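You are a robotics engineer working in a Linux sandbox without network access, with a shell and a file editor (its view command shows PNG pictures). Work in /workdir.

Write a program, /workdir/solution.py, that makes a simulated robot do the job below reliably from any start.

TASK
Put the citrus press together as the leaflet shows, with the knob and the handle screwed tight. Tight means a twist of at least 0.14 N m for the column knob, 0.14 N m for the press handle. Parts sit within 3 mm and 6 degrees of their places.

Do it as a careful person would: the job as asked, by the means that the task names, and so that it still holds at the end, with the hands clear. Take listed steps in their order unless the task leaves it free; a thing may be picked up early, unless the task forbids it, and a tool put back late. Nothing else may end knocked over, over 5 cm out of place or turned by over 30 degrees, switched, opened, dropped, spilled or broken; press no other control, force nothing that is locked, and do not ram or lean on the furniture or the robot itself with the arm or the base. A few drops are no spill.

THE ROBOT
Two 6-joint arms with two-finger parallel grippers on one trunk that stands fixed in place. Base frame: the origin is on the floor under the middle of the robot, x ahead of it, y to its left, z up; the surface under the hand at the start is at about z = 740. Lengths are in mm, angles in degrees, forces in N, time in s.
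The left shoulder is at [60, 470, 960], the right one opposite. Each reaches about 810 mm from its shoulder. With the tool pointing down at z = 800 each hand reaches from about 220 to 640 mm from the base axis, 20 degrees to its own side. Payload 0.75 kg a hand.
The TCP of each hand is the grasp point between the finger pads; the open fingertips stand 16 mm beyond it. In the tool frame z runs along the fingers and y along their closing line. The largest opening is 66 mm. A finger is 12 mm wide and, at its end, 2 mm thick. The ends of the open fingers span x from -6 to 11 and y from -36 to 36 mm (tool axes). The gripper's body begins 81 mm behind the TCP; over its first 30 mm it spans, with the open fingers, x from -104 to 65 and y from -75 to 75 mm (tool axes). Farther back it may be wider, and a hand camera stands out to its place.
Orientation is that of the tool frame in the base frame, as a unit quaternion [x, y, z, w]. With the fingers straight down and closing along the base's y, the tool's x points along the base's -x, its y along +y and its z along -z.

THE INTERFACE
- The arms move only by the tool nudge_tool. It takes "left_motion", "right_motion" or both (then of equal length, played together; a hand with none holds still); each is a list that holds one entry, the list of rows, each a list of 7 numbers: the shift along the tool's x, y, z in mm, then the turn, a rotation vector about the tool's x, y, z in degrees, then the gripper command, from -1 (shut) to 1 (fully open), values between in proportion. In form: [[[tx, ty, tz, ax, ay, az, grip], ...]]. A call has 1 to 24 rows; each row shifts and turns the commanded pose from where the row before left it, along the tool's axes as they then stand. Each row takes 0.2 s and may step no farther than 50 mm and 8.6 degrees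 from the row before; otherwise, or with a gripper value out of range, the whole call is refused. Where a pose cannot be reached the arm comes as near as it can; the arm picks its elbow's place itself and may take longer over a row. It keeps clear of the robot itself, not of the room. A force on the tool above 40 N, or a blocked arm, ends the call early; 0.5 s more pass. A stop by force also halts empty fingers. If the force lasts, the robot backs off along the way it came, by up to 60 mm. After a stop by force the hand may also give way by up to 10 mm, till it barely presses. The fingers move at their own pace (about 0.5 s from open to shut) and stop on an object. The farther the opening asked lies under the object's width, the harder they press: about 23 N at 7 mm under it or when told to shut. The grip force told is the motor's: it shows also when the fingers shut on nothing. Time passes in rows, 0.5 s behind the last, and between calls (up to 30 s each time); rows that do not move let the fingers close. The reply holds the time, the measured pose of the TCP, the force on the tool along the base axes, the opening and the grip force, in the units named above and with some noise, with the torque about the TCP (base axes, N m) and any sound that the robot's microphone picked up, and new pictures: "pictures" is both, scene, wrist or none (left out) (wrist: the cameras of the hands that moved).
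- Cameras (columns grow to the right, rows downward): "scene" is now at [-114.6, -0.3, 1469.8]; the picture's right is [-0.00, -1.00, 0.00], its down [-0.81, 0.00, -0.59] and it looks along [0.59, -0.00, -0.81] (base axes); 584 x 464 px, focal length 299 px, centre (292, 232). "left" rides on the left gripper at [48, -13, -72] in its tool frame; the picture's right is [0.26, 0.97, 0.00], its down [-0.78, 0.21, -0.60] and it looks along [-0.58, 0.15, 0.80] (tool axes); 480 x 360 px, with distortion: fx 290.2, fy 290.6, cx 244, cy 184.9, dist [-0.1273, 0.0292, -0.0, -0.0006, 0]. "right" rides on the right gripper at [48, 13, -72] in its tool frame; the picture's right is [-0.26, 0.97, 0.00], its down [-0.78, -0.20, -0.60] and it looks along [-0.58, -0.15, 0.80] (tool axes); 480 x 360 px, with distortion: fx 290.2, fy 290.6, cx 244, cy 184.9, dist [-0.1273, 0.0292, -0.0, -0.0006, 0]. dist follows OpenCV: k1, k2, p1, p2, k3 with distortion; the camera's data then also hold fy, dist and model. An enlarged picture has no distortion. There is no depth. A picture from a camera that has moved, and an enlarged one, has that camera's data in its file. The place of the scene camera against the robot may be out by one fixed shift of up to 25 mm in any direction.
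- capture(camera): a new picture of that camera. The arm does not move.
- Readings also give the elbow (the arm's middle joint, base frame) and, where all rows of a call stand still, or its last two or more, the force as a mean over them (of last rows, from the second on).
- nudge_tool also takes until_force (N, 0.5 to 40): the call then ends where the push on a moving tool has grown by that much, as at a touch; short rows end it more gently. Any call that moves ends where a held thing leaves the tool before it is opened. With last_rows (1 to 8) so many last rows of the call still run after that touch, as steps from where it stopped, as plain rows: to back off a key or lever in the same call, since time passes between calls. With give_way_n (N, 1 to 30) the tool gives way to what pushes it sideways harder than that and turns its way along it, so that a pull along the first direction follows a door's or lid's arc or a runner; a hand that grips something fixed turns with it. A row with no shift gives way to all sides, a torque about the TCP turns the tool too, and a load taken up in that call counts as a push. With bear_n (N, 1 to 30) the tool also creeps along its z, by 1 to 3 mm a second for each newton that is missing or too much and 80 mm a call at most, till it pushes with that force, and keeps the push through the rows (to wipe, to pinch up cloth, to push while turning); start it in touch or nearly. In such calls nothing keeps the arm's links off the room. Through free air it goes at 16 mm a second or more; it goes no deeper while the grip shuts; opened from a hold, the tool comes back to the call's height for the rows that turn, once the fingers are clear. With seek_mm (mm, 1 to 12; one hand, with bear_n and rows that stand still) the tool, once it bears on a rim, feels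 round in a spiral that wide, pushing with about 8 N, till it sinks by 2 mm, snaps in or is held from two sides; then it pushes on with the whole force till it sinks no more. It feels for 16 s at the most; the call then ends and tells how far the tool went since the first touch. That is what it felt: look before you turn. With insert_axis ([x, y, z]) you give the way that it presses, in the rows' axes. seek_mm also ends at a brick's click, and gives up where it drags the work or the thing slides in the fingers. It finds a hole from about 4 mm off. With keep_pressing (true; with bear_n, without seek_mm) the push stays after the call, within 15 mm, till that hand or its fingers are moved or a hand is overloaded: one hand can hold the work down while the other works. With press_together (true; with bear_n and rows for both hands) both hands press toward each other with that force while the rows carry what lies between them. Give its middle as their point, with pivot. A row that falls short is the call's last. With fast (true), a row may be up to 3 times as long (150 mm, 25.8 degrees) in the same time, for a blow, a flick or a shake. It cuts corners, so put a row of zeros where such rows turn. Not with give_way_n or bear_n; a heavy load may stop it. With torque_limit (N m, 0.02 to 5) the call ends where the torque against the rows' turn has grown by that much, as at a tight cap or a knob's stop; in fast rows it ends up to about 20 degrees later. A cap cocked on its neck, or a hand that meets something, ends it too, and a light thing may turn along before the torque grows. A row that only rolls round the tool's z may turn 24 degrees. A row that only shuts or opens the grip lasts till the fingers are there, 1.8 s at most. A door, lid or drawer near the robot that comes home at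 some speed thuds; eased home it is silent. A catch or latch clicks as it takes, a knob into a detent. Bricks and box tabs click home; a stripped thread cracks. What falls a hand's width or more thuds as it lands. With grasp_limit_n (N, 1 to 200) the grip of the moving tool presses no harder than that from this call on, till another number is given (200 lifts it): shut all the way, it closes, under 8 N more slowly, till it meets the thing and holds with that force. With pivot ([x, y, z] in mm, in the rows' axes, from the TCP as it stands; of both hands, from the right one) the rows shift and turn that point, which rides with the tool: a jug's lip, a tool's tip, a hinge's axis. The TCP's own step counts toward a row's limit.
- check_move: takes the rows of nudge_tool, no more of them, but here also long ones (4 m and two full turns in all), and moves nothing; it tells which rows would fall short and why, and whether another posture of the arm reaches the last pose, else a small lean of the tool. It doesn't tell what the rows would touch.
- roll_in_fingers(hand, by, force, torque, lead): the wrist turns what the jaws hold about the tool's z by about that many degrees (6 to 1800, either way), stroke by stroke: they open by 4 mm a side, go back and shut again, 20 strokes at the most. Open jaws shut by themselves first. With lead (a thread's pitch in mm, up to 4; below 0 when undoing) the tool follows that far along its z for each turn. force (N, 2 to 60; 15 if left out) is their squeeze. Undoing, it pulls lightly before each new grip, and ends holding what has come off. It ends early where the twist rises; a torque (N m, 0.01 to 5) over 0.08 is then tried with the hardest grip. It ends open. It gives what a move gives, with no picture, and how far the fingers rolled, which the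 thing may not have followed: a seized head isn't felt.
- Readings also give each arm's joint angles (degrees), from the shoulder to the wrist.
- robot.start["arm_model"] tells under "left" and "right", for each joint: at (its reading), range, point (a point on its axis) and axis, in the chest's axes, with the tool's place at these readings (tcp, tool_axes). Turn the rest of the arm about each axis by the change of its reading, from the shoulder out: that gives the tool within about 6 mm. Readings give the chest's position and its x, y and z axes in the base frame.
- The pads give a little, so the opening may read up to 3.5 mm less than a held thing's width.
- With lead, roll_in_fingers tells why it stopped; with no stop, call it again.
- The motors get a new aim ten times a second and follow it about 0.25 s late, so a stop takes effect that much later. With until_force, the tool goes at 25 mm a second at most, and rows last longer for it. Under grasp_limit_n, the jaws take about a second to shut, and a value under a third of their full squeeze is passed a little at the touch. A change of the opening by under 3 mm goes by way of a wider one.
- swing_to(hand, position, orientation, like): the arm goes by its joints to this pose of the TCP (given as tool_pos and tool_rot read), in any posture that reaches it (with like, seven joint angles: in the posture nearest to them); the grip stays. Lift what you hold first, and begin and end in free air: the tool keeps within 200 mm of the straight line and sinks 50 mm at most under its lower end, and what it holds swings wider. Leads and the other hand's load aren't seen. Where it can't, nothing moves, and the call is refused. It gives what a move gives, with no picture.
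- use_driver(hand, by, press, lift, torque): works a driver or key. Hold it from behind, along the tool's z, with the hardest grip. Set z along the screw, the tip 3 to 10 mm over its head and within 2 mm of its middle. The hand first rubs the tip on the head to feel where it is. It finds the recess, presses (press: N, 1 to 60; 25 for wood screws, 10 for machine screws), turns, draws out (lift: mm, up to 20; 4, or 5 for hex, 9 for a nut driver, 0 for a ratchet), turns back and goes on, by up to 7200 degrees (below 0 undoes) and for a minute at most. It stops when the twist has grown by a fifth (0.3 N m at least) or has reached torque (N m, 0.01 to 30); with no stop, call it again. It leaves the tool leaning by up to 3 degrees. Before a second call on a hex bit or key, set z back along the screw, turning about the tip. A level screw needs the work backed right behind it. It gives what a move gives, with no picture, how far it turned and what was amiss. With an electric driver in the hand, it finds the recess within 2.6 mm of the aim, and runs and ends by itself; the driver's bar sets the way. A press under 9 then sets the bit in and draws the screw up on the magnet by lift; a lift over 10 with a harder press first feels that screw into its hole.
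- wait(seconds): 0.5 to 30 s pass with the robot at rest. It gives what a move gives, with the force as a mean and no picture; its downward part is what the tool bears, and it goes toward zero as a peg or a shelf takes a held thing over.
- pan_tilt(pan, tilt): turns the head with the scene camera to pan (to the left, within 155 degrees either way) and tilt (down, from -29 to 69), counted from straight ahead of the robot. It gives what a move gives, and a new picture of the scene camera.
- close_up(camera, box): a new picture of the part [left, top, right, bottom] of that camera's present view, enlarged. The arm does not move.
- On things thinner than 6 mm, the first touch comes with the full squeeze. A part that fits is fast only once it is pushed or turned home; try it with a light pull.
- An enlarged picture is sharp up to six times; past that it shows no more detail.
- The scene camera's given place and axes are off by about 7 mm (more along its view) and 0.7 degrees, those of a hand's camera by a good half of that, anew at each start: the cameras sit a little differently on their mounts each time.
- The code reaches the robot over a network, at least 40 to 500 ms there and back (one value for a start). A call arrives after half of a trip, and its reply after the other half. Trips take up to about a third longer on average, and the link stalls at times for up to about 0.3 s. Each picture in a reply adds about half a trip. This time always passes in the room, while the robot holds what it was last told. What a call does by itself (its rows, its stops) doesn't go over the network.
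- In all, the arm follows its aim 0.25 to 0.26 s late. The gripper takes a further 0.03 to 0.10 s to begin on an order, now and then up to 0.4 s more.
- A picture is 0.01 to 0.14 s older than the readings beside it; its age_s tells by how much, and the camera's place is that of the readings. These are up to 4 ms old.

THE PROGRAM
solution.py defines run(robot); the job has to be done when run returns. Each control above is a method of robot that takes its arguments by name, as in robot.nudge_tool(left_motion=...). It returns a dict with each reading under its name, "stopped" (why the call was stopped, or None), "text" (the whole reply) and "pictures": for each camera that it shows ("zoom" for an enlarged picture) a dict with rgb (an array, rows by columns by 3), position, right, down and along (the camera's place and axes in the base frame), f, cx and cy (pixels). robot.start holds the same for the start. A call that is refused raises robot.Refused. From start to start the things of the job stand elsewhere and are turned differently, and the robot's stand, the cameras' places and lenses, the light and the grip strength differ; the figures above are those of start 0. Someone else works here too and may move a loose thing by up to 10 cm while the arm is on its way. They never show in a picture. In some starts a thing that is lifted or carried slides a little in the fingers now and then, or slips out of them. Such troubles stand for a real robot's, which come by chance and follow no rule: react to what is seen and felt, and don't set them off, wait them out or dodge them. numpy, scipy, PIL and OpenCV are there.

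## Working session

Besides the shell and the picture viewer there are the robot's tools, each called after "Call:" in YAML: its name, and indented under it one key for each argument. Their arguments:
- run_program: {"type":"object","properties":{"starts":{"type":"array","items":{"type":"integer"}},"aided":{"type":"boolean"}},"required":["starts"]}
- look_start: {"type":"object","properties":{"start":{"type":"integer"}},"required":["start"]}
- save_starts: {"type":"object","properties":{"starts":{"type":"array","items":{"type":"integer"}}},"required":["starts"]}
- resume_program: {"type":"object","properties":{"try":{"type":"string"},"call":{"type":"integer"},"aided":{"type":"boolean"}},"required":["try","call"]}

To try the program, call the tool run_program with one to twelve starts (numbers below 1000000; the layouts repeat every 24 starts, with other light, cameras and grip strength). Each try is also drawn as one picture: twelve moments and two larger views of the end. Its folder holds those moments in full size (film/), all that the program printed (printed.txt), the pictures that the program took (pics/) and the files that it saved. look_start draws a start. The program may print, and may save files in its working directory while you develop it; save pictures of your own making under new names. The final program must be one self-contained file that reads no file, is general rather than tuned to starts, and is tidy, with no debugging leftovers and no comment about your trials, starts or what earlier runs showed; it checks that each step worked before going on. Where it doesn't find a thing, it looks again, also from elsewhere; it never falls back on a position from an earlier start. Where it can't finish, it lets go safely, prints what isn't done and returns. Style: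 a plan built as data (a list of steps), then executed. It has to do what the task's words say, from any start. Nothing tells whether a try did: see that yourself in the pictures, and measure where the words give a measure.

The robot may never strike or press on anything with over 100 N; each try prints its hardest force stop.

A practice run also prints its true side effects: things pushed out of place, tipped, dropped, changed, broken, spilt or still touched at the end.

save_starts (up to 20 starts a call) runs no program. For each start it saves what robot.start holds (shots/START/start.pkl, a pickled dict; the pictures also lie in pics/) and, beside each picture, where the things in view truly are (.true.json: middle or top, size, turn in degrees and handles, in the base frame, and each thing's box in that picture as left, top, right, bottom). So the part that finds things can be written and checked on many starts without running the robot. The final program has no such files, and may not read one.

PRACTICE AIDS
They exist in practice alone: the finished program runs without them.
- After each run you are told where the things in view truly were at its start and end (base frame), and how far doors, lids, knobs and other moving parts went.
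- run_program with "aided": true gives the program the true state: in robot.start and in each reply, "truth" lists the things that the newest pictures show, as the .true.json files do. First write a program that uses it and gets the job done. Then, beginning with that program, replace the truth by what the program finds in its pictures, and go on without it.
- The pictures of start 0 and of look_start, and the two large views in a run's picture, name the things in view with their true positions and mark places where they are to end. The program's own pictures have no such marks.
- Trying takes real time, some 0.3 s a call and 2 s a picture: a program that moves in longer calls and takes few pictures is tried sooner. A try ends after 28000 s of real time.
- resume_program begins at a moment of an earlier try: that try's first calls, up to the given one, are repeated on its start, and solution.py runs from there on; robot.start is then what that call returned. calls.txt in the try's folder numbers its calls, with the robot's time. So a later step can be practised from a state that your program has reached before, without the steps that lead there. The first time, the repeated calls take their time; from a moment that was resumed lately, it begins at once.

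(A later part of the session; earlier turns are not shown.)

```bash
cd /workdir; cat src/45_find.py src/50_rig.py
```

```text
# ---------------------------------------------------------------- finding things

# Ranges of lightness, red against green and green against blue, all relative to the table's colour.
PAINTS = {
    "green": [((-3, 0.2), (-2, -0.25), (-0.1, 0.4))],
    "black": [((-5, -0.8), (-0.15, 0.15), (-0.25, 0.15))],
    "brown": [((-3, -0.5), (0.28, 1), (0, 0.7))],
    "wood": [((-1.5, 0.3), (0.08, 0.36), (0.17, 0.55))],
    "steel": [((-2, 1), (-0.2, 0.06), (-0.4, -0.035)), ((-2, -0.4), (-0.2, 0.08), (-0.4, 0.08))],
    "paper": [((-5, 1), (-2, 0.08), (-0.4, 0.4))],
}


@dataclass
class Looks:
    """How a thing shows: its paints (main one first), the ways in which it may lie and its headings when upright."""

    paints: tuple
    rests: tuple = ((0, 0),)        # tilt, and toward which of its sides
    headings: range = range(1)


LOOKS = {
    "leaflet": Looks(("paper",), headings=range(-24, 25, 3)),
    "base": Looks(("green",), headings=range(0, 360, 5)),
    "peg board": Looks(("wood",), headings=range(0, 180, 6)),
    "drying ring": Looks(("wood", "brown", "steel")),
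    "handle": Looks(("brown",), ((0, 0), (89, 0))),
    "bracket": Looks(("green",), ((0, 0), (171.6, 180)), range(0, 360, 6)),
    "head": Looks(("green", "steel"), ((0, 0), (128, 96), (128, -96)), range(0, 360, 6)),
    "sleeve": Looks(("black",), ((0, 0), (90, 0)), range(0, 90, 15)),
    "funnel": Looks(("steel",), ((0, 0), (37, 0), (180, 0))),
    "strainer": Looks(("steel",), ((0, 0), (131, 0))),
    "cup": Looks(("steel",), ((0, 0), (87, 0), (180, 0))),
    "spring": Looks(("steel",), ((0, 0), (90, 0)), range(0, 360, 45)),
    "knob": Looks(("black",), ((0, 0), (73, 0), (180, 0))),
}
PLATES = {"peg board": 11.5, "base": 15.5}      # things that others may stand on, and their heights
FUNNEL_IN_RING = shift(z=4.2)


class Outline:
    """The convex outline of some points, seen from above."""

    def __init__(self, points):
        self.sides = ConvexHull(points[:, :2]).equations

    def margin(self, points):
        return -(points[..., :2] @ self.sides[:, :2].T + self.sides[:, 2]).max(-1)

    def spots(self, step, margin=0):
        x, y = np.meshgrid(*[np.arange(*span, step) for span in WORK_AREA])
        spots = np.stack([x.ravel(), y.ravel(), np.full(x.size, TABLE)], -1)
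        return spots[self.margin(spots) > margin]


def table_outline(views):
    table = TableMap(views, 4)
    _, patches = cv2.connectedComponents(cv2.morphologyEx(np.uint8(table.bare), cv2.MORPH_OPEN, np.ones((5, 5))))
    return Outline(table.grid[patches == 1 + np.bincount(patches.ravel())[1:].argmax()])


def grow(mask, by):
    return cv2.dilate(np.uint8(mask), np.ones((2 * by + 1,) * 2)) > 0


def along_sight(pose, mesh, eye, level):
    """The pose slid along the line of sight till the shape stands on a level."""
    toward_eye = eye - move(pose, mesh.middle)
    return shift(*toward_eye / toward_eye[2] * (level - move(pose, mesh.hull)[:, 2].min())) @ pose


def distinct(guesses, mesh, most):
    """The best of some scored poses, no two of them alike."""
    best, body = [], mesh.skin[::len(mesh.skin) // 32]
    for score, pose in sorted(guesses, key=lambda guess: -guess[0]):
        if len(best) < most and all(np.abs(move(pose - kept, body)).mean() > 0.08 * mesh.radius for _, kept in best):
            best.append((score, pose))
    return best


def likeness(edges):
    """How well pictures bear out a contour, from 0 to 1."""
    support = np.concatenate([e.support() for e in edges])
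    return support.sum() / (len(support) + 0.15 * sum(e.total - len(e.points) for e in edges) + 5)


class Clues:
    """Where a wide picture of the table shows each paint, and edges of each direction."""

    WAYS = 8

    def __init__(self, view, table):
        self.view, self.silhouettes = view, {}
        self.scale = np.linalg.norm(view.eye - view.on_level(view.centre, TABLE)) / view.focal[0]
        self.spots = table.spots(3 * self.scale)
        colour, pixels = blur(log_colour(view.rgb), 0.8), view.project(self.spots)
        top = self.pick(colour, pixels[view.inside(pixels)])
        colour -= np.median(top[top.mean(1) >= np.median(top.mean(1))], axis=0)
        traits = np.dstack([colour.mean(-1), chroma(colour)])
        self.paints = {
            name: np.any([((traits > low) & (traits < high)).all(-1) for low, high in np.swapaxes(ranges, 1, 2)], 0)
            for name, ranges in PAINTS.items()}
        slope = np.array([np.linalg.norm(np.cos(way) * view.slopes[0] + np.sin(way) * view.slopes[1], axis=-1)
                          for way in np.pi * np.arange(self.WAYS) / self.WAYS])
        strength = slope ** 2 / (slope ** 2 + (0.07 * view.light.mean(-1) + 0.002) ** 2)
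        strength *= slope > 2.5 * np.roll(slope, self.WAYS // 2, 0)
        self.edges = np.array([blur(cv2.dilate(image, np.ones((3, 3))), 1.2) for image in strength])

    def pick(self, image, pixels, *first):
        column, row = np.moveaxis(np.clip(pixels + 0.5, 0, self.view.size - 1).astype(int), -1, 0)
        return image[(*first, row, column)]

    def paint(self, name):
        return np.any([self.paints[paint] for paint in LOOKS[name].paints], 0)

    def taken(self, name, known):
        """The pixels that the arms and the known things account for, unless the thing sought shows before them."""
        masks = [np.pad(np.zeros(self.view.size[::-1] - 2, bool), 1, constant_values=True)]
        for thing, (mesh, pose) in itertools.zip_longest(known, screens(self.view, known)):
            key = id(mesh), pose.tobytes()
            if key not in self.silhouettes:
                self.silhouettes[key] = grow(mesh.silhouette(self.view, pose), 1)
            masks.append(self.silhouettes[key])
            if thing and thing.name in ("leaflet", *PLATES):
                foreign = self.paints[LOOKS[name].paints[0]] & ~self.paint(thing.name)
                masks[-1] = masks[-1] & ~grow(~grow(~foreign, int(5 / self.scale)), int(9 / self.scale))
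        return np.any(masks, 0)

    def guesses(self, name, rest, known, most=4):
        """The likeliest poses of a thing that lies on the table in a given way, with their scores."""
        view, mesh, taken = self.view, SHAPES[name], self.taken(name, known)
        main = blur(self.paints[LOOKS[name].paints[0]] & ~taken, 0.5 * mesh.radius / self.scale)
        paint, edges = np.where(taken, 0.35, self.paint(name)), np.where(taken, 0.3, self.edges)
        lying = mesh.resting(*rest)
        middles = view.project(self.spots + move(lying, mesh.middle))
        spots = self.spots[view.inside(middles) & (self.pick(main, middles) > 0.05)]
        body = mesh.skin[np.random.default_rng(0).choice(len(mesh.skin), 32)]
        found = []
        for pose in about("z", np.array(LOOKS[name].headings if rest[0] == 0 else range(0, 360, 10))) @ lying:
            tint = self.pick(paint, view.project(spots[:, None] + move(pose, body))).mean(1)
            near, tint = spots[tint > 0.4], tint[tint > 0.4]
            tiles = np.round(near / (70 * self.scale)) @ [1, 100, 0]
            for tile in (tiles == number for number in np.unique(tiles)):
                score = self.rate(mesh, pose, near[tile], edges) + 0.5 * np.minimum(tint[tile], 0.8)
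                found.append((score.max(), shift(*near[tile][score.argmax()]) @ pose))
        return distinct(found, mesh, most)

    def rate(self, mesh, pose, spots, edges):
        """How well edges bear out a shape in a pose, when that is shifted to each of some neighbouring spots."""
        view, placed = self.view, shift(*spots.mean(0)) @ pose
        points, along = mesh.contour(view, inverse(view.pose) @ placed, 120)
        right, down = (view.project(move(placed, points + 0.1 * along)) - view.project(move(placed, points))).T
        ways = np.round(np.arctan2(right, -down) * self.WAYS / np.pi).astype(int) % self.WAYS
        return self.pick(edges, view.project(spots[:, None] + move(pose, points)), ways).sum(1) / (len(points) + 1)

    def strange_edges(self, known):
        """The edges but for those of the known things and the arms."""
        taken = self.taken("base", [])
        for thing in known:
            hiding = screens(self.view, {*known} - {thing})
            pixels = Edges(self.view, self.view.pose, thing.mesh, thing.pose, hiding, 0, 9999).pixels
            taken[tuple(np.round(pixels).astype(int).T[::-1])] = True
        return np.where(grow(taken, 3), np.minimum(self.edges, 0.3), self.edges)

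    def shows(self, thing):
        return self.view.inside(self.view.project(move(thing.pose, thing.mesh.skin[::5])), 4).mean()

    def examine(self, thing, known):
        """Fit a thing that lies still to the picture, and tell how well the picture then bears it out."""
        level = move(thing.pose, thing.mesh.hull)[:, 2].min()
        free = doubt(thing.pose, 4 * self.scale, 0.3, 0.3 if thing.pose[2, 2] > 0.99 else 4, 8)
        edges = fit({thing: free}, [self.view], known, (6, 3, 2), 250)[thing]
        thing.pose = along_sight(thing.pose, thing.mesh, self.view.eye, level)
        tints = self.paint(thing.name)[thing.mesh.silhouette(self.view, thing.pose) & ~self.taken(thing.name, known)]
        return likeness(edges) * self.shows(thing) ** 0.5 * min(1, (tints.sum() + 10) / (0.7 * len(tints) + 25))


def footings(name, pose, eye, known):
    """The poses, on the table or on a plate, that a picture from this eye cannot tell from the given one."""
    mesh, found = SHAPES[name], [pose]
    for plate in known:
        if plate.name in PLATES:
            outline = Outline(move(plate.pose, plate.mesh.hull))
            if outline.margin(move(pose, mesh.middle)) > 0:
                found = found[1:]
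            raised = along_sight(pose, mesh, eye, TABLE + PLATES[plate.name])
            if outline.margin(move(raised, mesh.middle)) > -3:
                found.append(raised)
    return found


def examine(thing, clues, known):
    return max(clues, key=lambda c: c.shows(thing)).examine(thing, known)


def find(name, clues, known):
    """The thing in the pose that best explains one of the pictures."""
    tried = [Thing(name, None)]

    def consider(pose, sources):
        tried.append(Thing(name, pose))
        tried[-1].score = examine(tried[-1], sources, known)

    for ring in known:
        if (name, ring.name) == ("funnel", "drying ring"):
            consider(ring.pose @ FUNNEL_IN_RING, clues)
    for rest in LOOKS[name].rests:
        if max(thing.score for thing in tried) > 0.7:
            break
        guesses = [(score, pose, c) for c in clues for score, pose in c.guesses(name, rest, known)]
        for _, guess, source in sorted(guesses, key=lambda guess: -guess[0])[:4]:
            for pose in footings(name, guess, source.view.eye, known):
                consider(pose, [c for c in clues if np.allclose(c.view.eye, source.view.eye, atol=1)])
    return max(tried, key=lambda thing: thing.score)


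def find_askew(name, start, clues, known):
    """The thing in the pose that best explains two pictures, when it has fallen from a point onto whatever is below."""
    mesh, first, views = SHAPES[name], clues[0], [c.view for c in clues]
    edges = [c.strange_edges(known) for c in clues]
    height = min(start[2] - TABLE, 300)
    spots = np.mgrid[-100:101:4, -100:101:4, 20:height + 40:40].reshape(3, -1).T + [*start[:2], TABLE]
    tint = first.pick(blur(first.paint(name), 0.3 * mesh.radius / first.scale), first.view.project(spots))
    spots = spots[tint >= min(0.15, tint.max())]
    steepest, spins = (45, range(0, 360, 12)) if len(LOOKS[name].headings) > 9 else (180, [0])
    guesses = []
    for tilt, spin in itertools.product(range(0, steepest + 1, 15), spins):
        for way in np.linspace(0, 360, int(23 * np.sin(np.radians(tilt))) + 1, endpoint=False):
            turn = about("z", way) @ about("y", tilt) @ about("z", spin - way) @ shift(*-mesh.middle)
            for spot in spots[first.rate(mesh, turn, spots, edges[0]).argsort()[-2:]]:
                sight = spot + np.arange(-54, 55, 3)[:, None] * unit(spot - first.view.eye)
                score = sum(c.rate(mesh, turn, sight, e) for c, e in zip(clues, edges))
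                guesses.append((score.max(), shift(*sight[score.argmax()]) @ turn))
    found = []
    for _, pose in distinct(guesses, mesh, 16):
        thing = Thing(name, pose)
        contours = fit({thing: doubt(pose, 5, 5, 10, 10)}, views, known, (12, 6, 3, 2))[thing]
        thing.score = likeness(contours)
        found.append((sum((e.support() - 0.3).sum() for e in contours) * (1 + 0.1 * thing.pose[2, 2]), thing))
    return max(found, key=lambda pair: pair[0])[1]


def find_all(names, clues, known):
    """Add to the known things those that the pictures show, the clear cases first."""
    for enough in (0.52, 0.38):
        for name in names:
            if name not in known:
                thing = find(name, clues, list(known.values()))
                if thing.score > enough:
                    known[name] = thing


# ---------------------------------------------------------------- the robot

OPEN, SHUT = 66.0, 0.8      # the widest gap of the fingers, and that under which they hold nothing
PARK = np.array([-25.0, -28, 110, 0, 97, -5])       # out of the scene camera's view of the table
BENT = 13.0                                         # a wrist counts as bent from this angle on


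def joint_way(a, b):
    """Postures on the way from one to another; where the wrist goes through straight, nothing else moves."""
    if a[4] * b[4] < 0:
        middle = a + (b - a) * a[4] / (a[4] - b[4])
        before, after = (middle + np.eye(6)[4] * np.sign(end[4]) * BENT for end in (a, b))
        return [*joint_way(a, before), *joint_way(after, b)]
    return list(np.linspace(a, b, int(np.abs(b - a).max() / 3) + 2))


class Arm:
    """One arm, led joint by joint so that the sag and the friction of its soft joints cancel."""

    SAG = np.array([0, 0.16, 0.085, 0.8, 0.36, 2.0])        # degrees for each N m of weight
    PLAY = np.array([0.15, 0.61, 0.34, 0.10, 0.12, 0.12])   # degrees that friction holds back
    PLAY_GAIN = np.array([0, 0.075, 0, 0, 0, 0])            # more of that for each N m

    def __init__(self, rig, side):
        self.rig, self.side, self.told_chain = rig, side, rig.calibration.told_chains[side]
        self.read(rig.robot.start)
        self.aim = self.reading.copy()
        self.opening = OPEN
        self.learnt = np.zeros((2, 6))      # further lag near this posture when a joint turns forward, and back

    def read(self, reply):
        """Take the joint readings, sharpened by the reading of the tool's pose."""
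        told = shift(*reply[f"{self.side}_tool_pos"])
        told[:3, :3] = Rotation.from_quat(reply[f"{self.side}_tool_rot"]).as_matrix()
        q = np.array(reply[f"{self.side}_joint angles"])[JOINTS]
        J = self.told_chain.jacobian(q)
        self.reading = q + np.linalg.solve(J.T @ J + np.eye(6), J.T @ to_twist(inverse(self.told_chain.tool(q)) @ told))
        self.gap, self.torque = reply[f"{self.side}_finger_gap"], reply[f"{self.side}_ft_torque"]

    @property
    def chain(self):
        return self.rig.calibration.chains[self.side]

    @property
    def offsets(self):
        return self.rig.calibration.offsets[self.side]

    @property
    def joints(self):
        return self.reading + self.offsets

    @property
    def pose(self):
        return self.chain.tool(self.joints)

    def lag(self, q, way):
        """By how much the joints stay off their aim; way is 1, -1 or, at rest, 0 for each."""
        elbow, wrist, tool = self.chain.frames(q + np.eye(7, 6) * 0.01)
        energy = 9.81e-3 * (0.81 * elbow[:, 2, 3] + 0.58 * wrist[:, 2, 3] + 0.85 * move(tool, [-19, 0, -91])[:, 2])
        weight = (energy[:6] - energy[6]) / np.radians(0.01)
        learnt = ((1 + way) * self.learnt[0] + (1 - way) * self.learnt[1]) / 2
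        return learnt - self.SAG * weight - way * (self.PLAY + self.PLAY_GAIN * np.abs(weight))

    def aim_for(self, q, way):
        return q - self.offsets - self.lag(q, way)

    def swing(self, q):
        """Go through free air, joint by joint."""
        self.learnt = np.zeros((2, 6))
        aim = self.aim_for(q, np.clip(q - self.joints, -1, 1))
        goal = self.told_chain.tool(aim)
        self.send("swing_to", aim, hand=self.side, position=goal[:3, 3].tolist(), like=np.insert(aim, 2, 0).tolist(),
                  orientation=Rotation.from_matrix(goal[:3, :3]).as_quat().tolist())

    def send(self, control, aim, **arguments):
        reply = self.rig.call(control, **arguments)
        self.aim = aim
        if reply["stopped"] or "out of reach" in reply["text"]:
            self.aim = self.reading
            raise Trouble(f"the {self.side} arm stopped: {reply['stopped'] or 'out of reach'}")

    def play(self, aims, **options):
        """Send one row for each aim, or more where the step is long or lifts the outstretched arm."""
        steps = [self.aim]
        for aim in aims:
            poses = self.told_chain.tool(np.linspace(steps[-1], aim, 9))
            longest = 8 * np.linalg.norm(to_twist(inverse(poses[:-1]) @ poses[1:]).reshape(-1, 2, 3), axis=-1).max(0)
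            heave = (steps[-1][1] - aim[1]) * (aim[1] > 40)
            count = int(max(*longest / [40, 7.5], np.abs(aim - steps[-1]).max() / 10, heave / 1.4)) + 1
            steps += list(np.linspace(steps[-1], aim, count + 1)[1:])
        poses = self.told_chain.tool(steps)
        rows = [[*row, 2 * self.opening / OPEN - 1] for row in to_twist(inverse(poses[:-1]) @ poses[1:]).tolist()]
        for batch in np.array_split(np.arange(len(rows)), (len(rows) + 23) // 24):
            self.send("nudge_tool", steps[batch[-1] + 1], **options,
                      **{f"{self.side}_motion": [[rows[k] for k in batch]]})

    def follow(self, path, learn=True, strained=False):
        """Go along a path of joint angles, one for each row, and come to rest, as a rule without strain."""
        start = self.joints
        ways = [np.zeros(6)]
        for step in np.diff([start, *path], axis=0):
            ways.append(np.clip(ways[-1] + step / 0.06, -1, 1))
        self.play([self.aim_for(start, 0.8 * ways[1]), *map(self.aim_for, path, ways[1:]),
                   *[self.aim_for(path[-1], ways[-1])] * 2, self.aim_for(path[-1], ways[-1 if strained else 0])])
        if learn:
            miss = np.clip(self.joints - path[-1], -0.5, 0.5)
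            self.learnt += 0.25 * miss * [ways[-1] > 0.9, ways[-1] < -0.9]

    def travel(self, postures):
        """Go through free air from posture to posture, with a swing where the wrist has to go through straight."""
        path = [q for leg in itertools.pairwise([self.joints, *postures]) for q in joint_way(*leg)]
        for count, (_, run) in enumerate(itertools.groupby(path, lambda q: q[4] > 0)):
            run = list(run)
            if count:
                self.swing(run[0])
            self.play([self.aim_for(q, np.zeros(6)) for q in run[1 - len(run) % 2::2]])
        self.swing(postures[-1])

    def line(self, goal, stride=10.0):
        """Joint angles along the straight way to a tool pose, about stride mm apart."""
        twist = to_twist(inverse(self.pose) @ goal)
        count = int(max(np.linalg.norm(twist[:3]) / stride, np.linalg.norm(twist[3:]) / 5)) + 1
        path = [self.joints]
        for part in np.linspace(0, 1, count + 1)[1:]:
            path.append(self.chain.solve(self.pose @ from_twist(part * twist), path[-1]))
        if not np.isfinite(path).all():
            raise Trouble(f"the {self.side} arm cannot reach")
        return path[1:]

    def reach(self, goal, stride=10.0, within=0.6):
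        """Go straight to a tool pose in free air and settle there."""
        for _ in range(4):
            self.follow(self.line(goal, stride))
            miss = to_twist(inverse(goal) @ self.pose)
            if np.linalg.norm(miss[:3]) < within and np.linalg.norm(miss[3:]) < within:
                break

    def relax(self):
        """Aim at where the arm stands, so that it presses on nothing."""
        self.play([self.aim_for(self.joints, np.zeros(6))])

    def fingers(self, opening, force=200):
        self.opening = float(np.clip(opening, 0, OPEN))
        self.play([self.aim], grasp_limit_n=force)


class Rig:
    """The two arms and the three cameras."""

    def __init__(self, robot):
        self.robot, self.settled = robot, False
        self.calibration = Calibration(robot.start)
        self.arms = {side: Arm(self, side) for side in SIDES}
        self.lenses = {camera: View(picture) for camera, picture in robot.start["pictures"].items()}

    def call(self, control, **arguments):
        try:
            reply = getattr(self.robot, control)(**arguments)
        except self.robot.Refused as refusal:
            raise Trouble(f"{control} was refused: {refusal}") from None
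        if "left_tool_pos" in reply:
            self.settled = control == "wait"
            for arm in self.arms.values():
                arm.read(reply)
        return reply

    def placed(self, view, camera):
        """The view with the arms' state noted and its camera's true pose."""
        view.side = camera if camera in SIDES else None
        view.hands = {side: (arm.reading, arm.gap) for side, arm in self.arms.items()}
        return self.calibration.place(view)

    def look(self, camera, point=None, span=None):
        """A new picture: the whole view, or one about span mm high round a point."""
        if not self.settled:
            self.call("wait", seconds=0.5)
        if point is None:
            picture = self.call("capture", camera=camera)["pictures"][camera]
        else:
            lens = self.placed(self.lenses[camera], camera)
            half = span * lens.focal[1] / np.linalg.norm(point - lens.eye) / lens.size[1] / 2
            half = np.clip(half, 1 / 12, 1 / 2) * lens.size
            middle = np.clip(lens.project(point), half, lens.size - half)
            picture = self.call("close_up", camera=camera, box=[*middle - half, *middle + half])["pictures"]["zoom"]
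        return self.placed(View(picture), camera)

    def aim_head(self, pan):
        self.lenses["scene"] = View(self.call("pan_tilt", pan=pan, tilt=49)["pictures"]["scene"])

    def eye(self, camera):
        return self.placed(self.lenses[camera], camera).eye

    def survey(self):
        return [self.look("scene", np.array([425, y, TABLE]), 480) for y in (410, 50, -310)]
```

```bash
cd /workdir; cat src/55_plan.py
```

```text
# ---------------------------------------------------------------- grips

BACK = 45.0     # how far from a part the open hand starts and ends


@dataclass
class Pinch:
    """A place on a part for the fingers, and the headings from which they may come."""

    place: tuple
    width: float
    headings: tuple = (0,)
    cost: float = 0.0
    spare: float = 10.0     # room on each side when they are open
    depths: tuple = (2, 9)  # how far the TCP stays short of the place; the first is best
    slant: float = 180.0    # up to which tilt of the hand the pads lie well
    bank: float = 0.0       # angle of the closing line against the part's level
    makeshift: bool = False     # good only for moving the part on the table


@dataclass
class Grip:
    """The tool's pose in a part's axes, and how far the fingers open to let go."""

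    pose: np.ndarray
    width: float
    opening: float
    cost: float
    makeshift: bool

    def feels_right(self, gap):
        return max(SHUT, self.width - 5) < gap < self.width + 4


ROUND = 24      # a round part is tried in so many turns
ALL_WAYS, BOTH_WAYS = tuple(range(0, 360, 15)), (0, 180)


@dataclass
class Part:
    """What the program knows about handling a part."""

    name: str
    turns: int              # in how many turns about its axis it is the same
    pinches: list
    rests: tuple = ((0, 0),)    # how it may be put down on the table: tilt, and toward which of its sides
    leans: tuple = ()           # tilts from which it falls into a better rest when let go
    spins: tuple = (0,)     # turns about its axis that a wide picture hardly tells apart
    two_ended: bool = False

    @cached_property
    def alike(self):
        turns = about("z", np.arange(self.turns) * 360 / self.turns)
        over = shift(z=2 * SHAPES[self.name].middle[2]) @ about("x", 180)
        return np.concatenate([turns, over @ turns]) if self.two_ended else turns

    @cached_property
    def grips(self):
        """All grips at which the hand touches the part with its pads alone."""
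        tree, found = cKDTree(SHAPES[self.name].skin), []
        for pinch in self.pinches:
            opening = min(pinch.width + 2 * pinch.spare, OPEN)
            body = np.concatenate([PALM.skin, *[p[p[:, 2] < -25] for p in finger_points(pinch.width)]])
            tips = np.concatenate(finger_points(pinch.width + 7))
            for way, tilt, roll, depth in itertools.product(pinch.headings, range(0, 181, 6), BOTH_WAYS, pinch.depths):
                pose = (shift(*pinch.place) @ about("x", pinch.bank) @ about("z", way) @ about("y", 180 - tilt)
                        @ about("z", roll) @ shift(-3, 0, -depth))
                if all(np.isinf(tree.query(move(pose, points), distance_upper_bound=room)[0]).all()
                       for points, room in ((tips, 2.2), (body, 3))):
                    cost = pinch.cost + 0.5 * (depth > pinch.depths[0]) + max(0, tilt - pinch.slant) / 40
                    found.append(Grip(pose, pinch.width, opening, cost, pinch.makeshift))
        return found


def finger_points(gap):
    return [FINGERS[sign].skin + [0, sign * gap / 2, 0] for sign in (1, -1)]


def on_ring(angle):
    """A pinch across the bracket's ring."""
    place = move(shift(SPAN) @ about("z", angle), [44, 0, 8])
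    return Pinch(place, 8, (angle - 90, angle + 90), 1.5, 14, (10, 13), makeshift=True)


PARTS = {part.name: part for part in (
    Part("sleeve", 4, [Pinch((0, 0, z), 36, ALL_WAYS[:6], cost) for z, cost in ((50, 0), (72, 0.2))],
         spins=ALL_WAYS[:6], two_ended=True),
    Part("cup", ROUND, [Pinch((0, 0, 44), 56.7, cost=0.3), Pinch((0, 27.7, 47), 2.6, BOTH_WAYS, 0.6, slant=24),
                        Pinch((0, 0, 22), 54.4, cost=0.6)], rests=((0, 0), (87, 0), (180, 0)), leans=((98, 0),)),
    Part("bracket", 1, [Pinch((0, 0, 18), 42, ALL_WAYS, 0.3), Pinch((34, 0, 7), 21.6, BOTH_WAYS),
                        *map(on_ring, range(-120, 121, 30))],
         rests=((0, 0), (171.6, 180)), leans=((60, 0), (60, 90), (50, 180), (60, 270))),
    Part("funnel", ROUND, [Pinch((0, 45, 49), 2.6, BOTH_WAYS, depths=(9,), slant=30),
                           Pinch((0, 0, 3), 12, cost=1.5, depths=(6, 10), makeshift=True)],
         rests=((37, 0), (180, 0)), leans=((80, 0),)),
    Part("strainer", ROUND, [Pinch((0, 0, 11), 46.5, spare=5.5),
                             Pinch((0, -37, 0.5), 2.6, BOTH_WAYS, 1.5, depths=(9,), slant=30, bank=90, makeshift=True)],
         leans=((45, 0),)),
    Part("spring", ROUND, [Pinch((0, 0, z), 35.4, cost=cost) for z, cost in ((42, 0), (58, 0.2))],
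         spins=ALL_WAYS[::3], two_ended=True),
    Part("head", 1, [Pinch((0, 0, 28), 42, ALL_WAYS, 1.0), Pinch((46, 0, 37), 22, BOTH_WAYS),
                     Pinch((0, 0, 11), 42, ALL_WAYS, 1.5, 7, (2,), makeshift=True),
                     Pinch((76, 0, 39), 22, BOTH_WAYS, 1.0, depths=(9,), makeshift=True)],
         leans=((35, 90), (35, 270))),
    Part("knob", ROUND, [Pinch((0, 0, 21.5), 32.5), Pinch((0, 0, 17), 32.5, cost=1.0, depths=(9,), makeshift=True),
                         Pinch((0, 0, 5), 23.6, cost=1.5, spare=13, depths=(10,), makeshift=True)],
         rests=((0, 0), (73, 0), (180, 0)), leans=((102, 0),)),
    Part("handle", ROUND, [Pinch((0, 0, z), 26, cost=cost) for z, cost in ((55, 0), (78, 0.1))]),
)}


# ---------------------------------------------------------------- planning

def ramp(value, least, enough):
    """A cost that is nil from enough on, rises to 1 at least and is infinite below that."""
    return np.where(value >= least, np.clip((enough - value) / (enough - least), 0, 1) ** 2, np.inf)


def strain(chain, q):
    """Cost of postures that are near a joint's end, a straight wrist or a straight elbow."""
    margin = np.minimum(q - chain.limits[:, 0], chain.limits[:, 1] - q).min(-1)
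    bend = np.abs(q[..., 4])
    return (ramp(margin, 4, 20) + ramp(bend, 10, 32) + ramp(q[..., 2], 28, 70) + ramp(-bend, -112, -90)
            + 0.15 * ramp(-np.abs(q[..., 3]), -180, 0))


def postures_along(chain, poses):
    """Postures for a row of tool poses (first axis), for both turns of the wrist, and the cost of each."""
    q = chain.postures(poses)
    jump = np.abs(np.diff(q, axis=0)).max((0, -1), initial=0)
    return q, strain(chain, q).max(0) + ramp(-jump, -70, -30)


class Space:
    """What one arm must keep clear of: the table, the counters beside it, the robot's stand and the given meshes."""

    def __init__(self, chain, pieces, tried):
        self.chain, self.tried = chain, tried
        self.tree = cKDTree(np.concatenate([move(pose, mesh.skin) for mesh, pose in pieces]))

    def clearance(self, points, most):
        x, y, z = points.T
        stand, counters = np.maximum(x - 180, z - 1020), np.maximum(700 - np.abs(y), z - 900)
        things = self.tree.query(points, distance_upper_bound=most)[0]
        return min(most, np.min([things, z - TABLE, stand, counters]))

    def room(self, q, gap, load=None, most=25):
        """Least distance of the fingers, and that of the rest of the arm and its load."""
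        elbow, wrist, tool = self.chain.frames(q)
        palm = move(tool, PALM.skin)
        local = move(inverse(wrist), palm)
        folded = np.linalg.norm(local[local[:, 0] < -45, 1:], axis=1).min(initial=100) - 25
        body = [palm, move(elbow, FOREARM.skin[FOREARM.skin[:, 0] > 60])]
        if load:
            body.append(move(tool @ load.pose, load.mesh.skin[::3]))
        return (self.clearance(move(tool, np.concatenate(finger_points(gap))), most),
                min(self.clearance(np.concatenate(body), most), folded))

    def staleness(self, q):
        """Cost of postures like those from which the hand has tried before."""
        return sum(np.abs(q - tried).max(-1) < 15 for tried in self.tried)

    def crowding(self, path, gap):
        """Cost of coming near to things in these postures."""
        worst = 0
        for q in path:
            fingers, body = self.room(q, gap)
            worst = max(worst, ramp(fingers, 2.3, 9) + 1.5 * ramp(body, 5, 20))
            if np.isinf(worst):
                break
        return worst

    def route(self, start, goal, gap, load=None):
        """Postures to swing through, so that all keeps well clear on the way; None if there are none."""
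        at_ends = [min(*self.room(q, gap, load, 30)) for q in (start, goal)]

        def free(a, b, margin):
            way = joint_way(a, b)
            legs = np.abs(np.diff(way, axis=0) * [11, 11, 8, 4, 4, 2.5]).sum(1)
            run = np.concatenate([[0], np.cumsum(legs)])
            for part in sorted(np.linspace(0, 1, int(run[-1] / margin) + 3)[1:], key=lambda p: abs(p - 0.5)):
                q = np.array([np.interp(part * run[-1], run, joint) for joint in np.transpose(way)])
                need = min(margin, *[0.75 * room + margin / 40 * np.abs(q - end).max()
                                     for room, end in zip(at_ends, (start, goal))])
                if min(self.room(q, gap, load, need)) < need:
                    return False
            return True

        if free(start, goal, 24):
            return [goal]
        trees = [[start]], [[goal]]     # each holds the ways that lead out from its end
        for attempt, margin in enumerate(np.repeat([24, 17, 12], 200)):
            own, opposite = trees[attempt % 2], trees[1 - attempt % 2]
            way = own[CHANCE.integers(len(own))]
            q = way[-1] + CHANCE.normal([0, -12, 0, 0, 0, 0], [10, 12, 12, 12, 12, 15])
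            if q[1] > PARK[1] - 8 and np.isfinite(strain(self.chain, q)) and free(way[-1], q, margin):
                own.append([*way, q])
                back = min(opposite, key=lambda way: np.abs(way[-1] - q).max())
                if free(q, back[-1], margin):
                    way = (own[-1] + back[::-1])[::1 if own is trees[0] else -1]
                    for k in range(len(way) - 2, 0, -1):
                        if free(way[k - 1], way[k + 1], margin):
                            del way[k]
                    return way[1:]
        return None


@dataclass
class Stance:
    """A pose of a part, and how far it goes straight up from there before it is free."""

    pose: np.ndarray
    rise: float = 55.0
    cost: float = 0.0
    fussy: bool = False     # whether it calls for a true grip

    def tools(self, grips, count=2):
        """Tool poses from the open hand's start, over the grip itself, to the part lifted clear."""
        at = self.pose @ grips
        return np.array([*[at @ shift(z=-d) for d in np.linspace(BACK, 0, count, endpoint=False)],
                         *[shift(z=h) @ at for h in np.linspace(0, self.rise, count + 1)]])


@dataclass
class Hold:
    """An arm's hold on a part in a stance."""

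    stance: Stance
    side: str
    grip: Grip
    turn: np.ndarray        # which of the part's like turns
    postures: np.ndarray    # from the open hand's start to the part lifted clear


class Holds:
    """The cost of each hold, by stance, arm, grip and like turn. Room is checked only on demand."""

    OUTLINE = np.concatenate([PALM.hull, FINGERS[1].hull + [0, 18, 0], FINGERS[-1].hull - [0, 18, 0]])

    def __init__(self, part, grips, stances, spaces):
        self.part, self.grips, self.stances, self.spaces, self.checked = part, grips, stances, spaces, {}
        self.poses = part.alike @ np.array([grip.pose for grip in grips])[:, None]
        cost = np.full((len(stances), len(spaces), *self.poses.shape[:2], 2), np.inf, np.float32)
        for s, stance in enumerate(stances):
            height = (stance.pose @ self.poses)[..., 2, :]
            above = (height[..., :3] @ self.OUTLINE.T).min(-1) + height[..., 3] > TABLE + 2
            for a, space in enumerate(spaces.values()):
                q, strains = postures_along(space.chain, stance.tools(self.poses[above]))
                cost[s, a, above] = strains + space.staleness(q[0]) + stance.cost / 2
            cost[s] += np.reshape([grip.cost / 2 + 6 * (grip.makeshift and stance.fussy) for grip in grips], (-1, 1, 1))
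        self.cost = cost.reshape(*cost.shape[:3], -1)

    def check(self, key):
        if key not in self.checked:
            s, a, k, m = key
            side, space = list(self.spaces.items())[a]
            path = space.chain.postures(self.stances[s].tools(self.poses[k, m // 2], 4))[:, m % 2]
            self.checked[key] = Hold(self.stances[s], side, self.grips[k], self.part.alike[m // 2], path)
            reached = np.isfinite(path).all()
            self.cost[key] += space.crowding([path[4], *path], self.grips[k].opening) if reached else np.inf
        return self.checked[key]

    def cheapest(self):
        while np.isfinite(self.cost.min()):
            key = np.unravel_index(self.cost.argmin(), self.cost.shape)
            if key in self.checked:
                return self.checked[key]
            self.check(key)
        return None

    def carries(self, goals=1):
        """The holds, two for each carry, that bring the part from the first stance to a goal, and their cost.

        The goals are the next stances. In the further ones it may be put down, for another grip or the other hand.
        """
        best, found, least = self.cost.min(-1), None, np.inf
        most = 3 if len(best) > 1 + goals else 1
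        for tries in range(6000):
            keys = [(*key, self.cost[key].argmin()) for key in cheapest_way(best, goals, most)]
            if not keys or least <= sum(self.cost[key] for key in keys) + 0.003 * tries:
                break
            for key in keys[::-1]:
                self.check(key)
                best[key[:3]] = self.cost[key[:3]].min()
                if np.isinf(self.cost[key]):
                    break
            if sum(self.cost[key] for key in keys) < least:
                found, least = [self.checked[key] for key in keys], sum(self.cost[key] for key in keys)
        return found, least


def cheapest_way(cost, goals, most):
    """Stance, arm and grip of each hold on the cheapest way, of so many carries at most, from stance 0 to a goal."""
    to_go, onward = [np.full(len(cost), np.inf, cost.dtype)], []
    to_go[0][1:1 + goals] = 0
    for _ in range(most):
        onward.append((cost + to_go[-1][:, None, None]).min(0))
        to_go.append(np.minimum(to_go[0], (cost + onward[-1]).min((1, 2))))
    holds, stance = [], 0
    while not 0 < stance <= goals and np.isfinite(to_go.pop()[stance]):
        arm, grip = np.unravel_index((cost[stance] + onward.pop()).argmin(), cost.shape[1:])
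        holds.append((stance, arm, grip))
        stance = (cost[:, arm, grip] + to_go[-1]).argmin()
        holds.append((stance, arm, grip))
    return holds


def free_stances(part, rests, table, others, cost=2.0):
    """Stances on free spots of the table, from its right to its left."""
    mesh = SHAPES[part.name]
    radius = np.linalg.norm((mesh.hull - mesh.middle)[:, :2], axis=1).max()
    spots = table.spots(15, 0.7 * radius + 20)
    taken = cKDTree(np.concatenate([move(thing.pose, thing.mesh.skin)[:, :2] for thing in others]))
    room = taken.query(spots[:, :2])[0] - radius
    fitness = np.where(room > 15, 2 * np.minimum(room, 50), -np.inf)
    best = {(fitness - np.linalg.norm(spots - [380, y, TABLE], axis=1)).argmax() for y in (-250, -120, 0, 120, 250)}
    return [Stance(shift(*spots[k]) @ about("z", turn) @ mesh.resting(tilt, way), cost=cost + tilt / 90)
            for k in best for tilt, way in rests for turn in range(0, 360 // (1 if tilt % 180 else part.turns), 30)]


def plan_strokes(part, home, spaces):
    """A hold from which a hand can turn a round part far clockwise, and by how many degrees."""
    step, options = 5, []
    grips = [grip for grip in part.grips if grip.cost < 0.3]
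    turns = about("z", -np.arange(0, 480, step))
    tools = home @ turns[:, None] @ np.array([grip.pose for grip in grips])
    for side, space in spaces.items():
        q = space.chain.postures(tools)
        costs = np.maximum(strain(space.chain, q[:-1]), ramp(-np.abs(np.diff(q, axis=0)).max(-1), -30, -12))
        for arc in (90, 75, 60, 45, 30):
            cost = sliding_window_view(costs, arc // step + 1, 0).max(-1)[:360 // step] + 45 / arc
            options += [(cost[t, k, w], side, arc, t, k, w, q[t:t + arc // step + 1, k, w])
                        for t, k, w in np.argwhere(np.isfinite(cost))]
    least, found, crowded = np.inf, None, {}
    for cost, side, arc, t, k, w, path in sorted(options, key=lambda option: option[0]):
        if cost >= least:
            break
        space, opening = spaces[side], grips[k].opening
        way_in = space.chain.postures(tools[t, k] @ shift(z=-np.array([BACK, BACK / 2])))[:, w]
        for n, q in enumerate(path):
            if (side, t + n, k) not in crowded:
                crowded[side, t + n, k] = space.crowding([q], opening)
        cost += max(crowded[side, t + n, k] for n in range(len(path))) + 0.3 * strain(space.chain, way_in).max()
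        cost += space.staleness(way_in[0])
        if cost < least and np.abs(way_in - path[0]).max() < 70 and space.crowding(way_in, opening) < 1:
            least, found = cost, (Hold(Stance(home), side, grips[k], turns[t], np.array([*way_in, *path])), arc)
    if found is None:
        raise Trouble(f"no hand has room to turn the {part.name}")
    return found
```

```bash
cd /workdir; cat src/60_bench.py
```

```text
# ---------------------------------------------------------------- keeping track of the things

CALIBRATION_POSTURES = np.array([
    [13, -13, 141, 32, 34, -19], [16, 20, 95, 0, 82, -81], [53, 23, 98, -31, 87, -81],
    [40, -6, 138, -52, 58, 5], [50, 2, 120, -18, 62, 52], [52, 5, 120, 8, 22, 72],
    [-11, 16, 114, 56, 73, 101], [44, 10, 121, 103, -33, 11], [-8, 0, 140, -109, -50, -148]], float)
UNSEEN = Mesh([box(*WORK_AREA, (0, 105))], 14), shift(z=TABLE)      # where things not yet found may stand
LARGE = ("leaflet", "base")
CLEAR, FAIR = 0.3, 0.4      # the least likeness of a thing that is known to be there, and of one that is sought


def other(side):
    return SIDES[1 - SIDES.index(side)]


class Bench:
    """The robot at its table, and what it knows of the things there."""

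    def __init__(self, rig):
        self.rig, self.arms = rig, rig.arms
        self.things, self.table = {}, None
        self.mounted = {}       # the parts that were last brought to their places -> those, in the base's axes
        self.fell = {}          # the parts that went astray -> the points from which they did
        self.tried = defaultdict(list)      # side and part -> postures from which that hand has gone for it

    def where(self, thing):
        return thing.pose if thing.holder is None else self.arms[thing.holder].pose @ thing.pose

    def middle(self, thing):
        return move(self.where(thing), thing.mesh.middle)

    def held(self, *sides):
        """The thing in the given hand, or in either."""
        return next((thing for thing in self.things.values() if thing.holder in (sides or SIDES)), None)

    def others(self, name):
        return [thing for thing in self.things.values() if thing.name != name]

    def space(self, side, part=None, extra=()):
        """What stands in one arm's way, when it goes for a part or for nothing."""
        arm = self.arms[other(side)]
        pieces = [(thing.mesh, self.where(thing)) for thing in self.others(part) if thing.holder != side]
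        pieces += [*arm_pieces(arm.chain.frames(arm.joints), arm.gap), *extra]
        return Space(self.arms[side].chain, pieces, self.tried[side, part])

    def route(self, side, goal, extra=()):
        arm = self.arms[side]
        return self.space(side, extra=extra).route(arm.joints, goal, arm.gap, self.held(side))

    def travel(self, side, goal, extra=()):
        """Bring an arm to a posture, round all that is in the way."""
        if np.abs(goal - self.arms[side].joints).max() > 3:
            route = self.route(side, goal, extra)
            if route is None:
                raise Trouble(f"there is no free way for the {side} arm")
            self.arms[side].travel(route)

    def park(self, *sides):
        for side in sides:
            self.travel(side, PARK)

    def viewpoints(self, side, point, elevation, extra, radius):
        """Postures in which a hand's camera sees what lies round a point; a low view goes across the scene camera's."""
        arm = self.arms[side]
        way, rise, distance, roll, offset = (a.ravel() for a in np.meshgrid(
            np.arange(0, 360, 10), elevation + np.array([-12, 0, 12]), (190, 240, 300), (0, 90, 180, 270), (8, 20)))
        frame = shift(*point) @ about("z", way) @ about("y", 90 + rise) @ shift(z=-distance) @ about("z", roll - 90)
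        q, cost = postures_along(arm.chain, [frame @ about("x", -offset) @ inverse(self.rig.calibration.mounts[side])])
        along = np.cos(np.radians(way) - np.arctan2(*(point - self.rig.eye("scene"))[1::-1])) * np.cos(np.radians(rise))
        cost += (((rise - elevation) / 20) ** 2 + (distance / 400) ** 2 + 1.7 * along ** 2)[:, None]
        cost += 0.001 * np.abs(np.nan_to_num(q[0]) - arm.joints).sum(-1) + 0.1 * CHANCE.random(cost.shape)
        space, between = self.space(side, extra=extra), self.space(side)
        for k, turn in zip(*np.unravel_index(cost.argsort(None)[:np.isfinite(cost).sum()], cost.shape)):
            sight = np.linspace(frame[k, :3, 3], point - (radius + 16) * frame[k, :3, 2], 16)
            if between.clearance(sight, 20) > 16 and min(space.room(q[0, k, turn], OPEN, most=30)) >= 30:
                yield q[0, k, turn]

    def watch(self, side, point, elevation, extra=(), radius=39):
        """Bring a hand's camera to see a point from a given elevation; tells whether it could."""
        for posture in itertools.islice(self.viewpoints(side, point, elevation, extra, radius), 0, 11, 10):
            route = self.route(side, posture, [piece for piece in extra if piece is UNSEEN])
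            if route:
                self.arms[side].travel(route)
                self.arms[side].fingers(OPEN)
                return True
        return False

    def find_large(self, wide, scene):
        """Find the table, the leaflet and the base; tells whether the base is there."""
        self.table, self.things = table_outline(scene), {}
        find_all(LARGE, [Clues(wide, self.table)], self.things)
        return "base" in self.things

    def calibrate(self, wide, scene):
        """Let each hand look at the table from many sides; tells whether cameras and arms then agree."""
        looks = []
        for change in (0, 4, -4):
            for side in SIDES:
                for q in CALIBRATION_POSTURES + change:
                    if min(self.space(side, extra=[UNSEEN]).room(q, OPEN, most=30)) >= 30:
                        self.travel(side, q, [UNSEEN])
                        looks.append(self.rig.look(side))
                self.travel(side, PARK, [UNSEEN])
            good = self.rig.calibration.adjust(scene, looks)
            note("calibration", good, len(looks))
            if min(good.values()) >= 6:
                self.rig.calibration.place(wide)
                return True
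        return False

    def get_ready(self):
        """Calibrate and find the base; where that fails, turn the head and begin anew."""
        for pan in (0, 8, -8):
            try:
                for arm in self.arms.values():
                    arm.swing(PARK)
                self.rig.aim_head(pan)
                views = self.rig.look("scene"), self.rig.survey()
                if self.find_large(*views) and self.calibrate(*views) and self.find_large(*views):
                    return True
                print("The base or the table top could not be made out.")
            except (Trouble, ValueError) as trouble:
                print(f"While getting ready: {trouble}.")
        return False

    def carry_along(self, but=()):
        """Take the mounted parts to be in their places on the base."""
        for thing in self.things.values():
            if thing.name in self.mounted and thing.holder is None and thing not in but:
                thing.pose = self.things["base"].pose @ self.mounted[thing.name]

    def survey(self):
        """Look over the table; follow what has shifted, and seek what is no longer where it was."""
        self.park(*SIDES)
        clues = [Clues(view, self.table) for view in self.rig.survey()]
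        base = self.things["base"]
        base.pose = shift(*base.pose[:2, 3], TABLE) @ about("z", heading(base.pose))
        self.carry_along()
        note_before([base])
        score = examine(base, clues, self.others("base"))
        note("base", round(score, 2), to_twist(inverse(BEFORE["base"]) @ base.pose))
        if score < 0.45:
            found = find("base", clues, [thing for thing in self.others("base") if thing.name not in self.mounted])
            note("found base", round(found.score, 2), found.pose[:2, 3] - base.pose[:2, 3])
            base.pose = found.pose if found.score > score else base.pose
        self.carry_along()
        for thing in list(self.things.values()):
            if thing.name not in (*LARGE, *self.mounted) and not thing.holder:
                score = examine(copy.copy(thing), clues, self.others(thing.name))
                if score < 0.65 * thing.score:
                    note("gone", thing.name, round(score, 2), round(thing.score, 2))
                    del self.things[thing.name]
        find_all(LOOKS, clues, self.things)
        note_survey(self, clues)

    def refit(self, thing, views, spread, starts, reaches=(12, 6, 3, 2)):
        """Fit a thing to pictures from the best of several poses, and tell how well they then bear it out."""
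        trials = [Thing(thing.name, pose, thing.holder) for pose in starts]
        for trial in trials:
            free = doubt(self.where(trial), *spread)
            trial.score = likeness(fit({trial: free}, views, self.others(thing.name), reaches)[trial])
        best = max(trials, key=lambda trial: trial.score)
        thing.pose = best.pose
        note_fit(self, [thing], views, "refit", [round(100 * trial.score) for trial in trials])
        return best.score

    def close_up(self, camera, thing):
        return self.rig.look(camera, self.middle(thing), 2.2 * thing.mesh.radius + 50)

    def look_down(self, point, radius=39):
        """A picture from over a point of the table, by the nearer hand if it can."""
        for side in SIDES[::1 if point[1] > 0 else -1]:
            self.park(other(side))
            if self.watch(side, point, 72, [UNSEEN], radius):
                return [self.rig.look(side, point, 260)]
        return []

    def look_across(self, point, radius):
        """The cameras that show a point from two sides, once a hand has been brought to watch it."""
        able = (side for side in SIDES if self.watch(side, point, 40, [UNSEEN], radius))
        return ["scene", *itertools.islice(able, 1)]

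    def settle(self, thing):
        """Settle from two sides how a thing lies, and tell how well the pictures bear that out."""
        self.park(*SIDES)
        views = [self.close_up("scene", thing), *self.look_down(self.middle(thing), thing.mesh.radius)]
        poses = [thing.pose]
        if thing.score < 0.7:
            found = find(thing.name, [Clues(views[-1], self.table)], self.others(thing.name))
            note("again", thing.name, round(found.score, 2))
            if found.score > CLEAR and np.linalg.norm(self.middle(found) - self.middle(thing)) < 40:
                poses.append(found.pose)
        starts = [pose @ about("z", spin) for pose in poses for spin in PARTS[thing.name].spins]
        return self.refit(thing, views, (4, 1, 0.5 if thing.pose[2, 2] > 0.99 else 4, 6), starts)

    def look_below(self, name, start):
        """Seek a thing that has fallen from a point, and may lie askew on others."""
        self.park(*SIDES)
        point = (start + [*start[:2], TABLE]) / 2
        views = [self.rig.look("scene", point, 400), *map(self.rig.look, self.look_across(point, 80)[1:])]
        thing = find_askew(name, start, [Clues(view, self.table) for view in views], self.others(name))
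        note_fit(self, [thing], views, "askew", f"{thing.score:.2f} {self.middle(thing)}")
        return thing

    def search(self, name):
        """What the hands' cameras take for a thing, all over the table."""
        for y, x in itertools.product((0, -200, 200, -400, 400), (380, 580)):
            for view in self.look_down(np.array([x, y, TABLE])):
                thing = find(name, [Clues(view, self.table)], self.others(name))
                note("search", name, x, y, round(thing.score, 2))
                if thing.score > FAIR:
                    yield thing

    def locate(self, name):
        """Find a loose part: where it was last seen, below where it fell, or anywhere on the table."""
        scores = {None: CLEAR}
        if name in self.things:
            scores[self.things[name]] = self.settle(self.things[name])
        if name in self.fell and max(scores.values()) < 0.6:
            thing = self.look_below(name, self.fell[name])
            if thing.score > max(FAIR, *scores.values()):
                scores[thing] = min(thing.score, self.settle(thing)) - 0.05
        suspects = self.search(name)
        while max(scores.values()) < FAIR and (thing := next(suspects, None)):
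            scores[thing] = self.settle(thing)
        self.things[name] = max(scores, key=scores.get)
        if self.things[name] is None:
            del self.things[name]
            raise Trouble(f"the {name} is nowhere to be seen")
```

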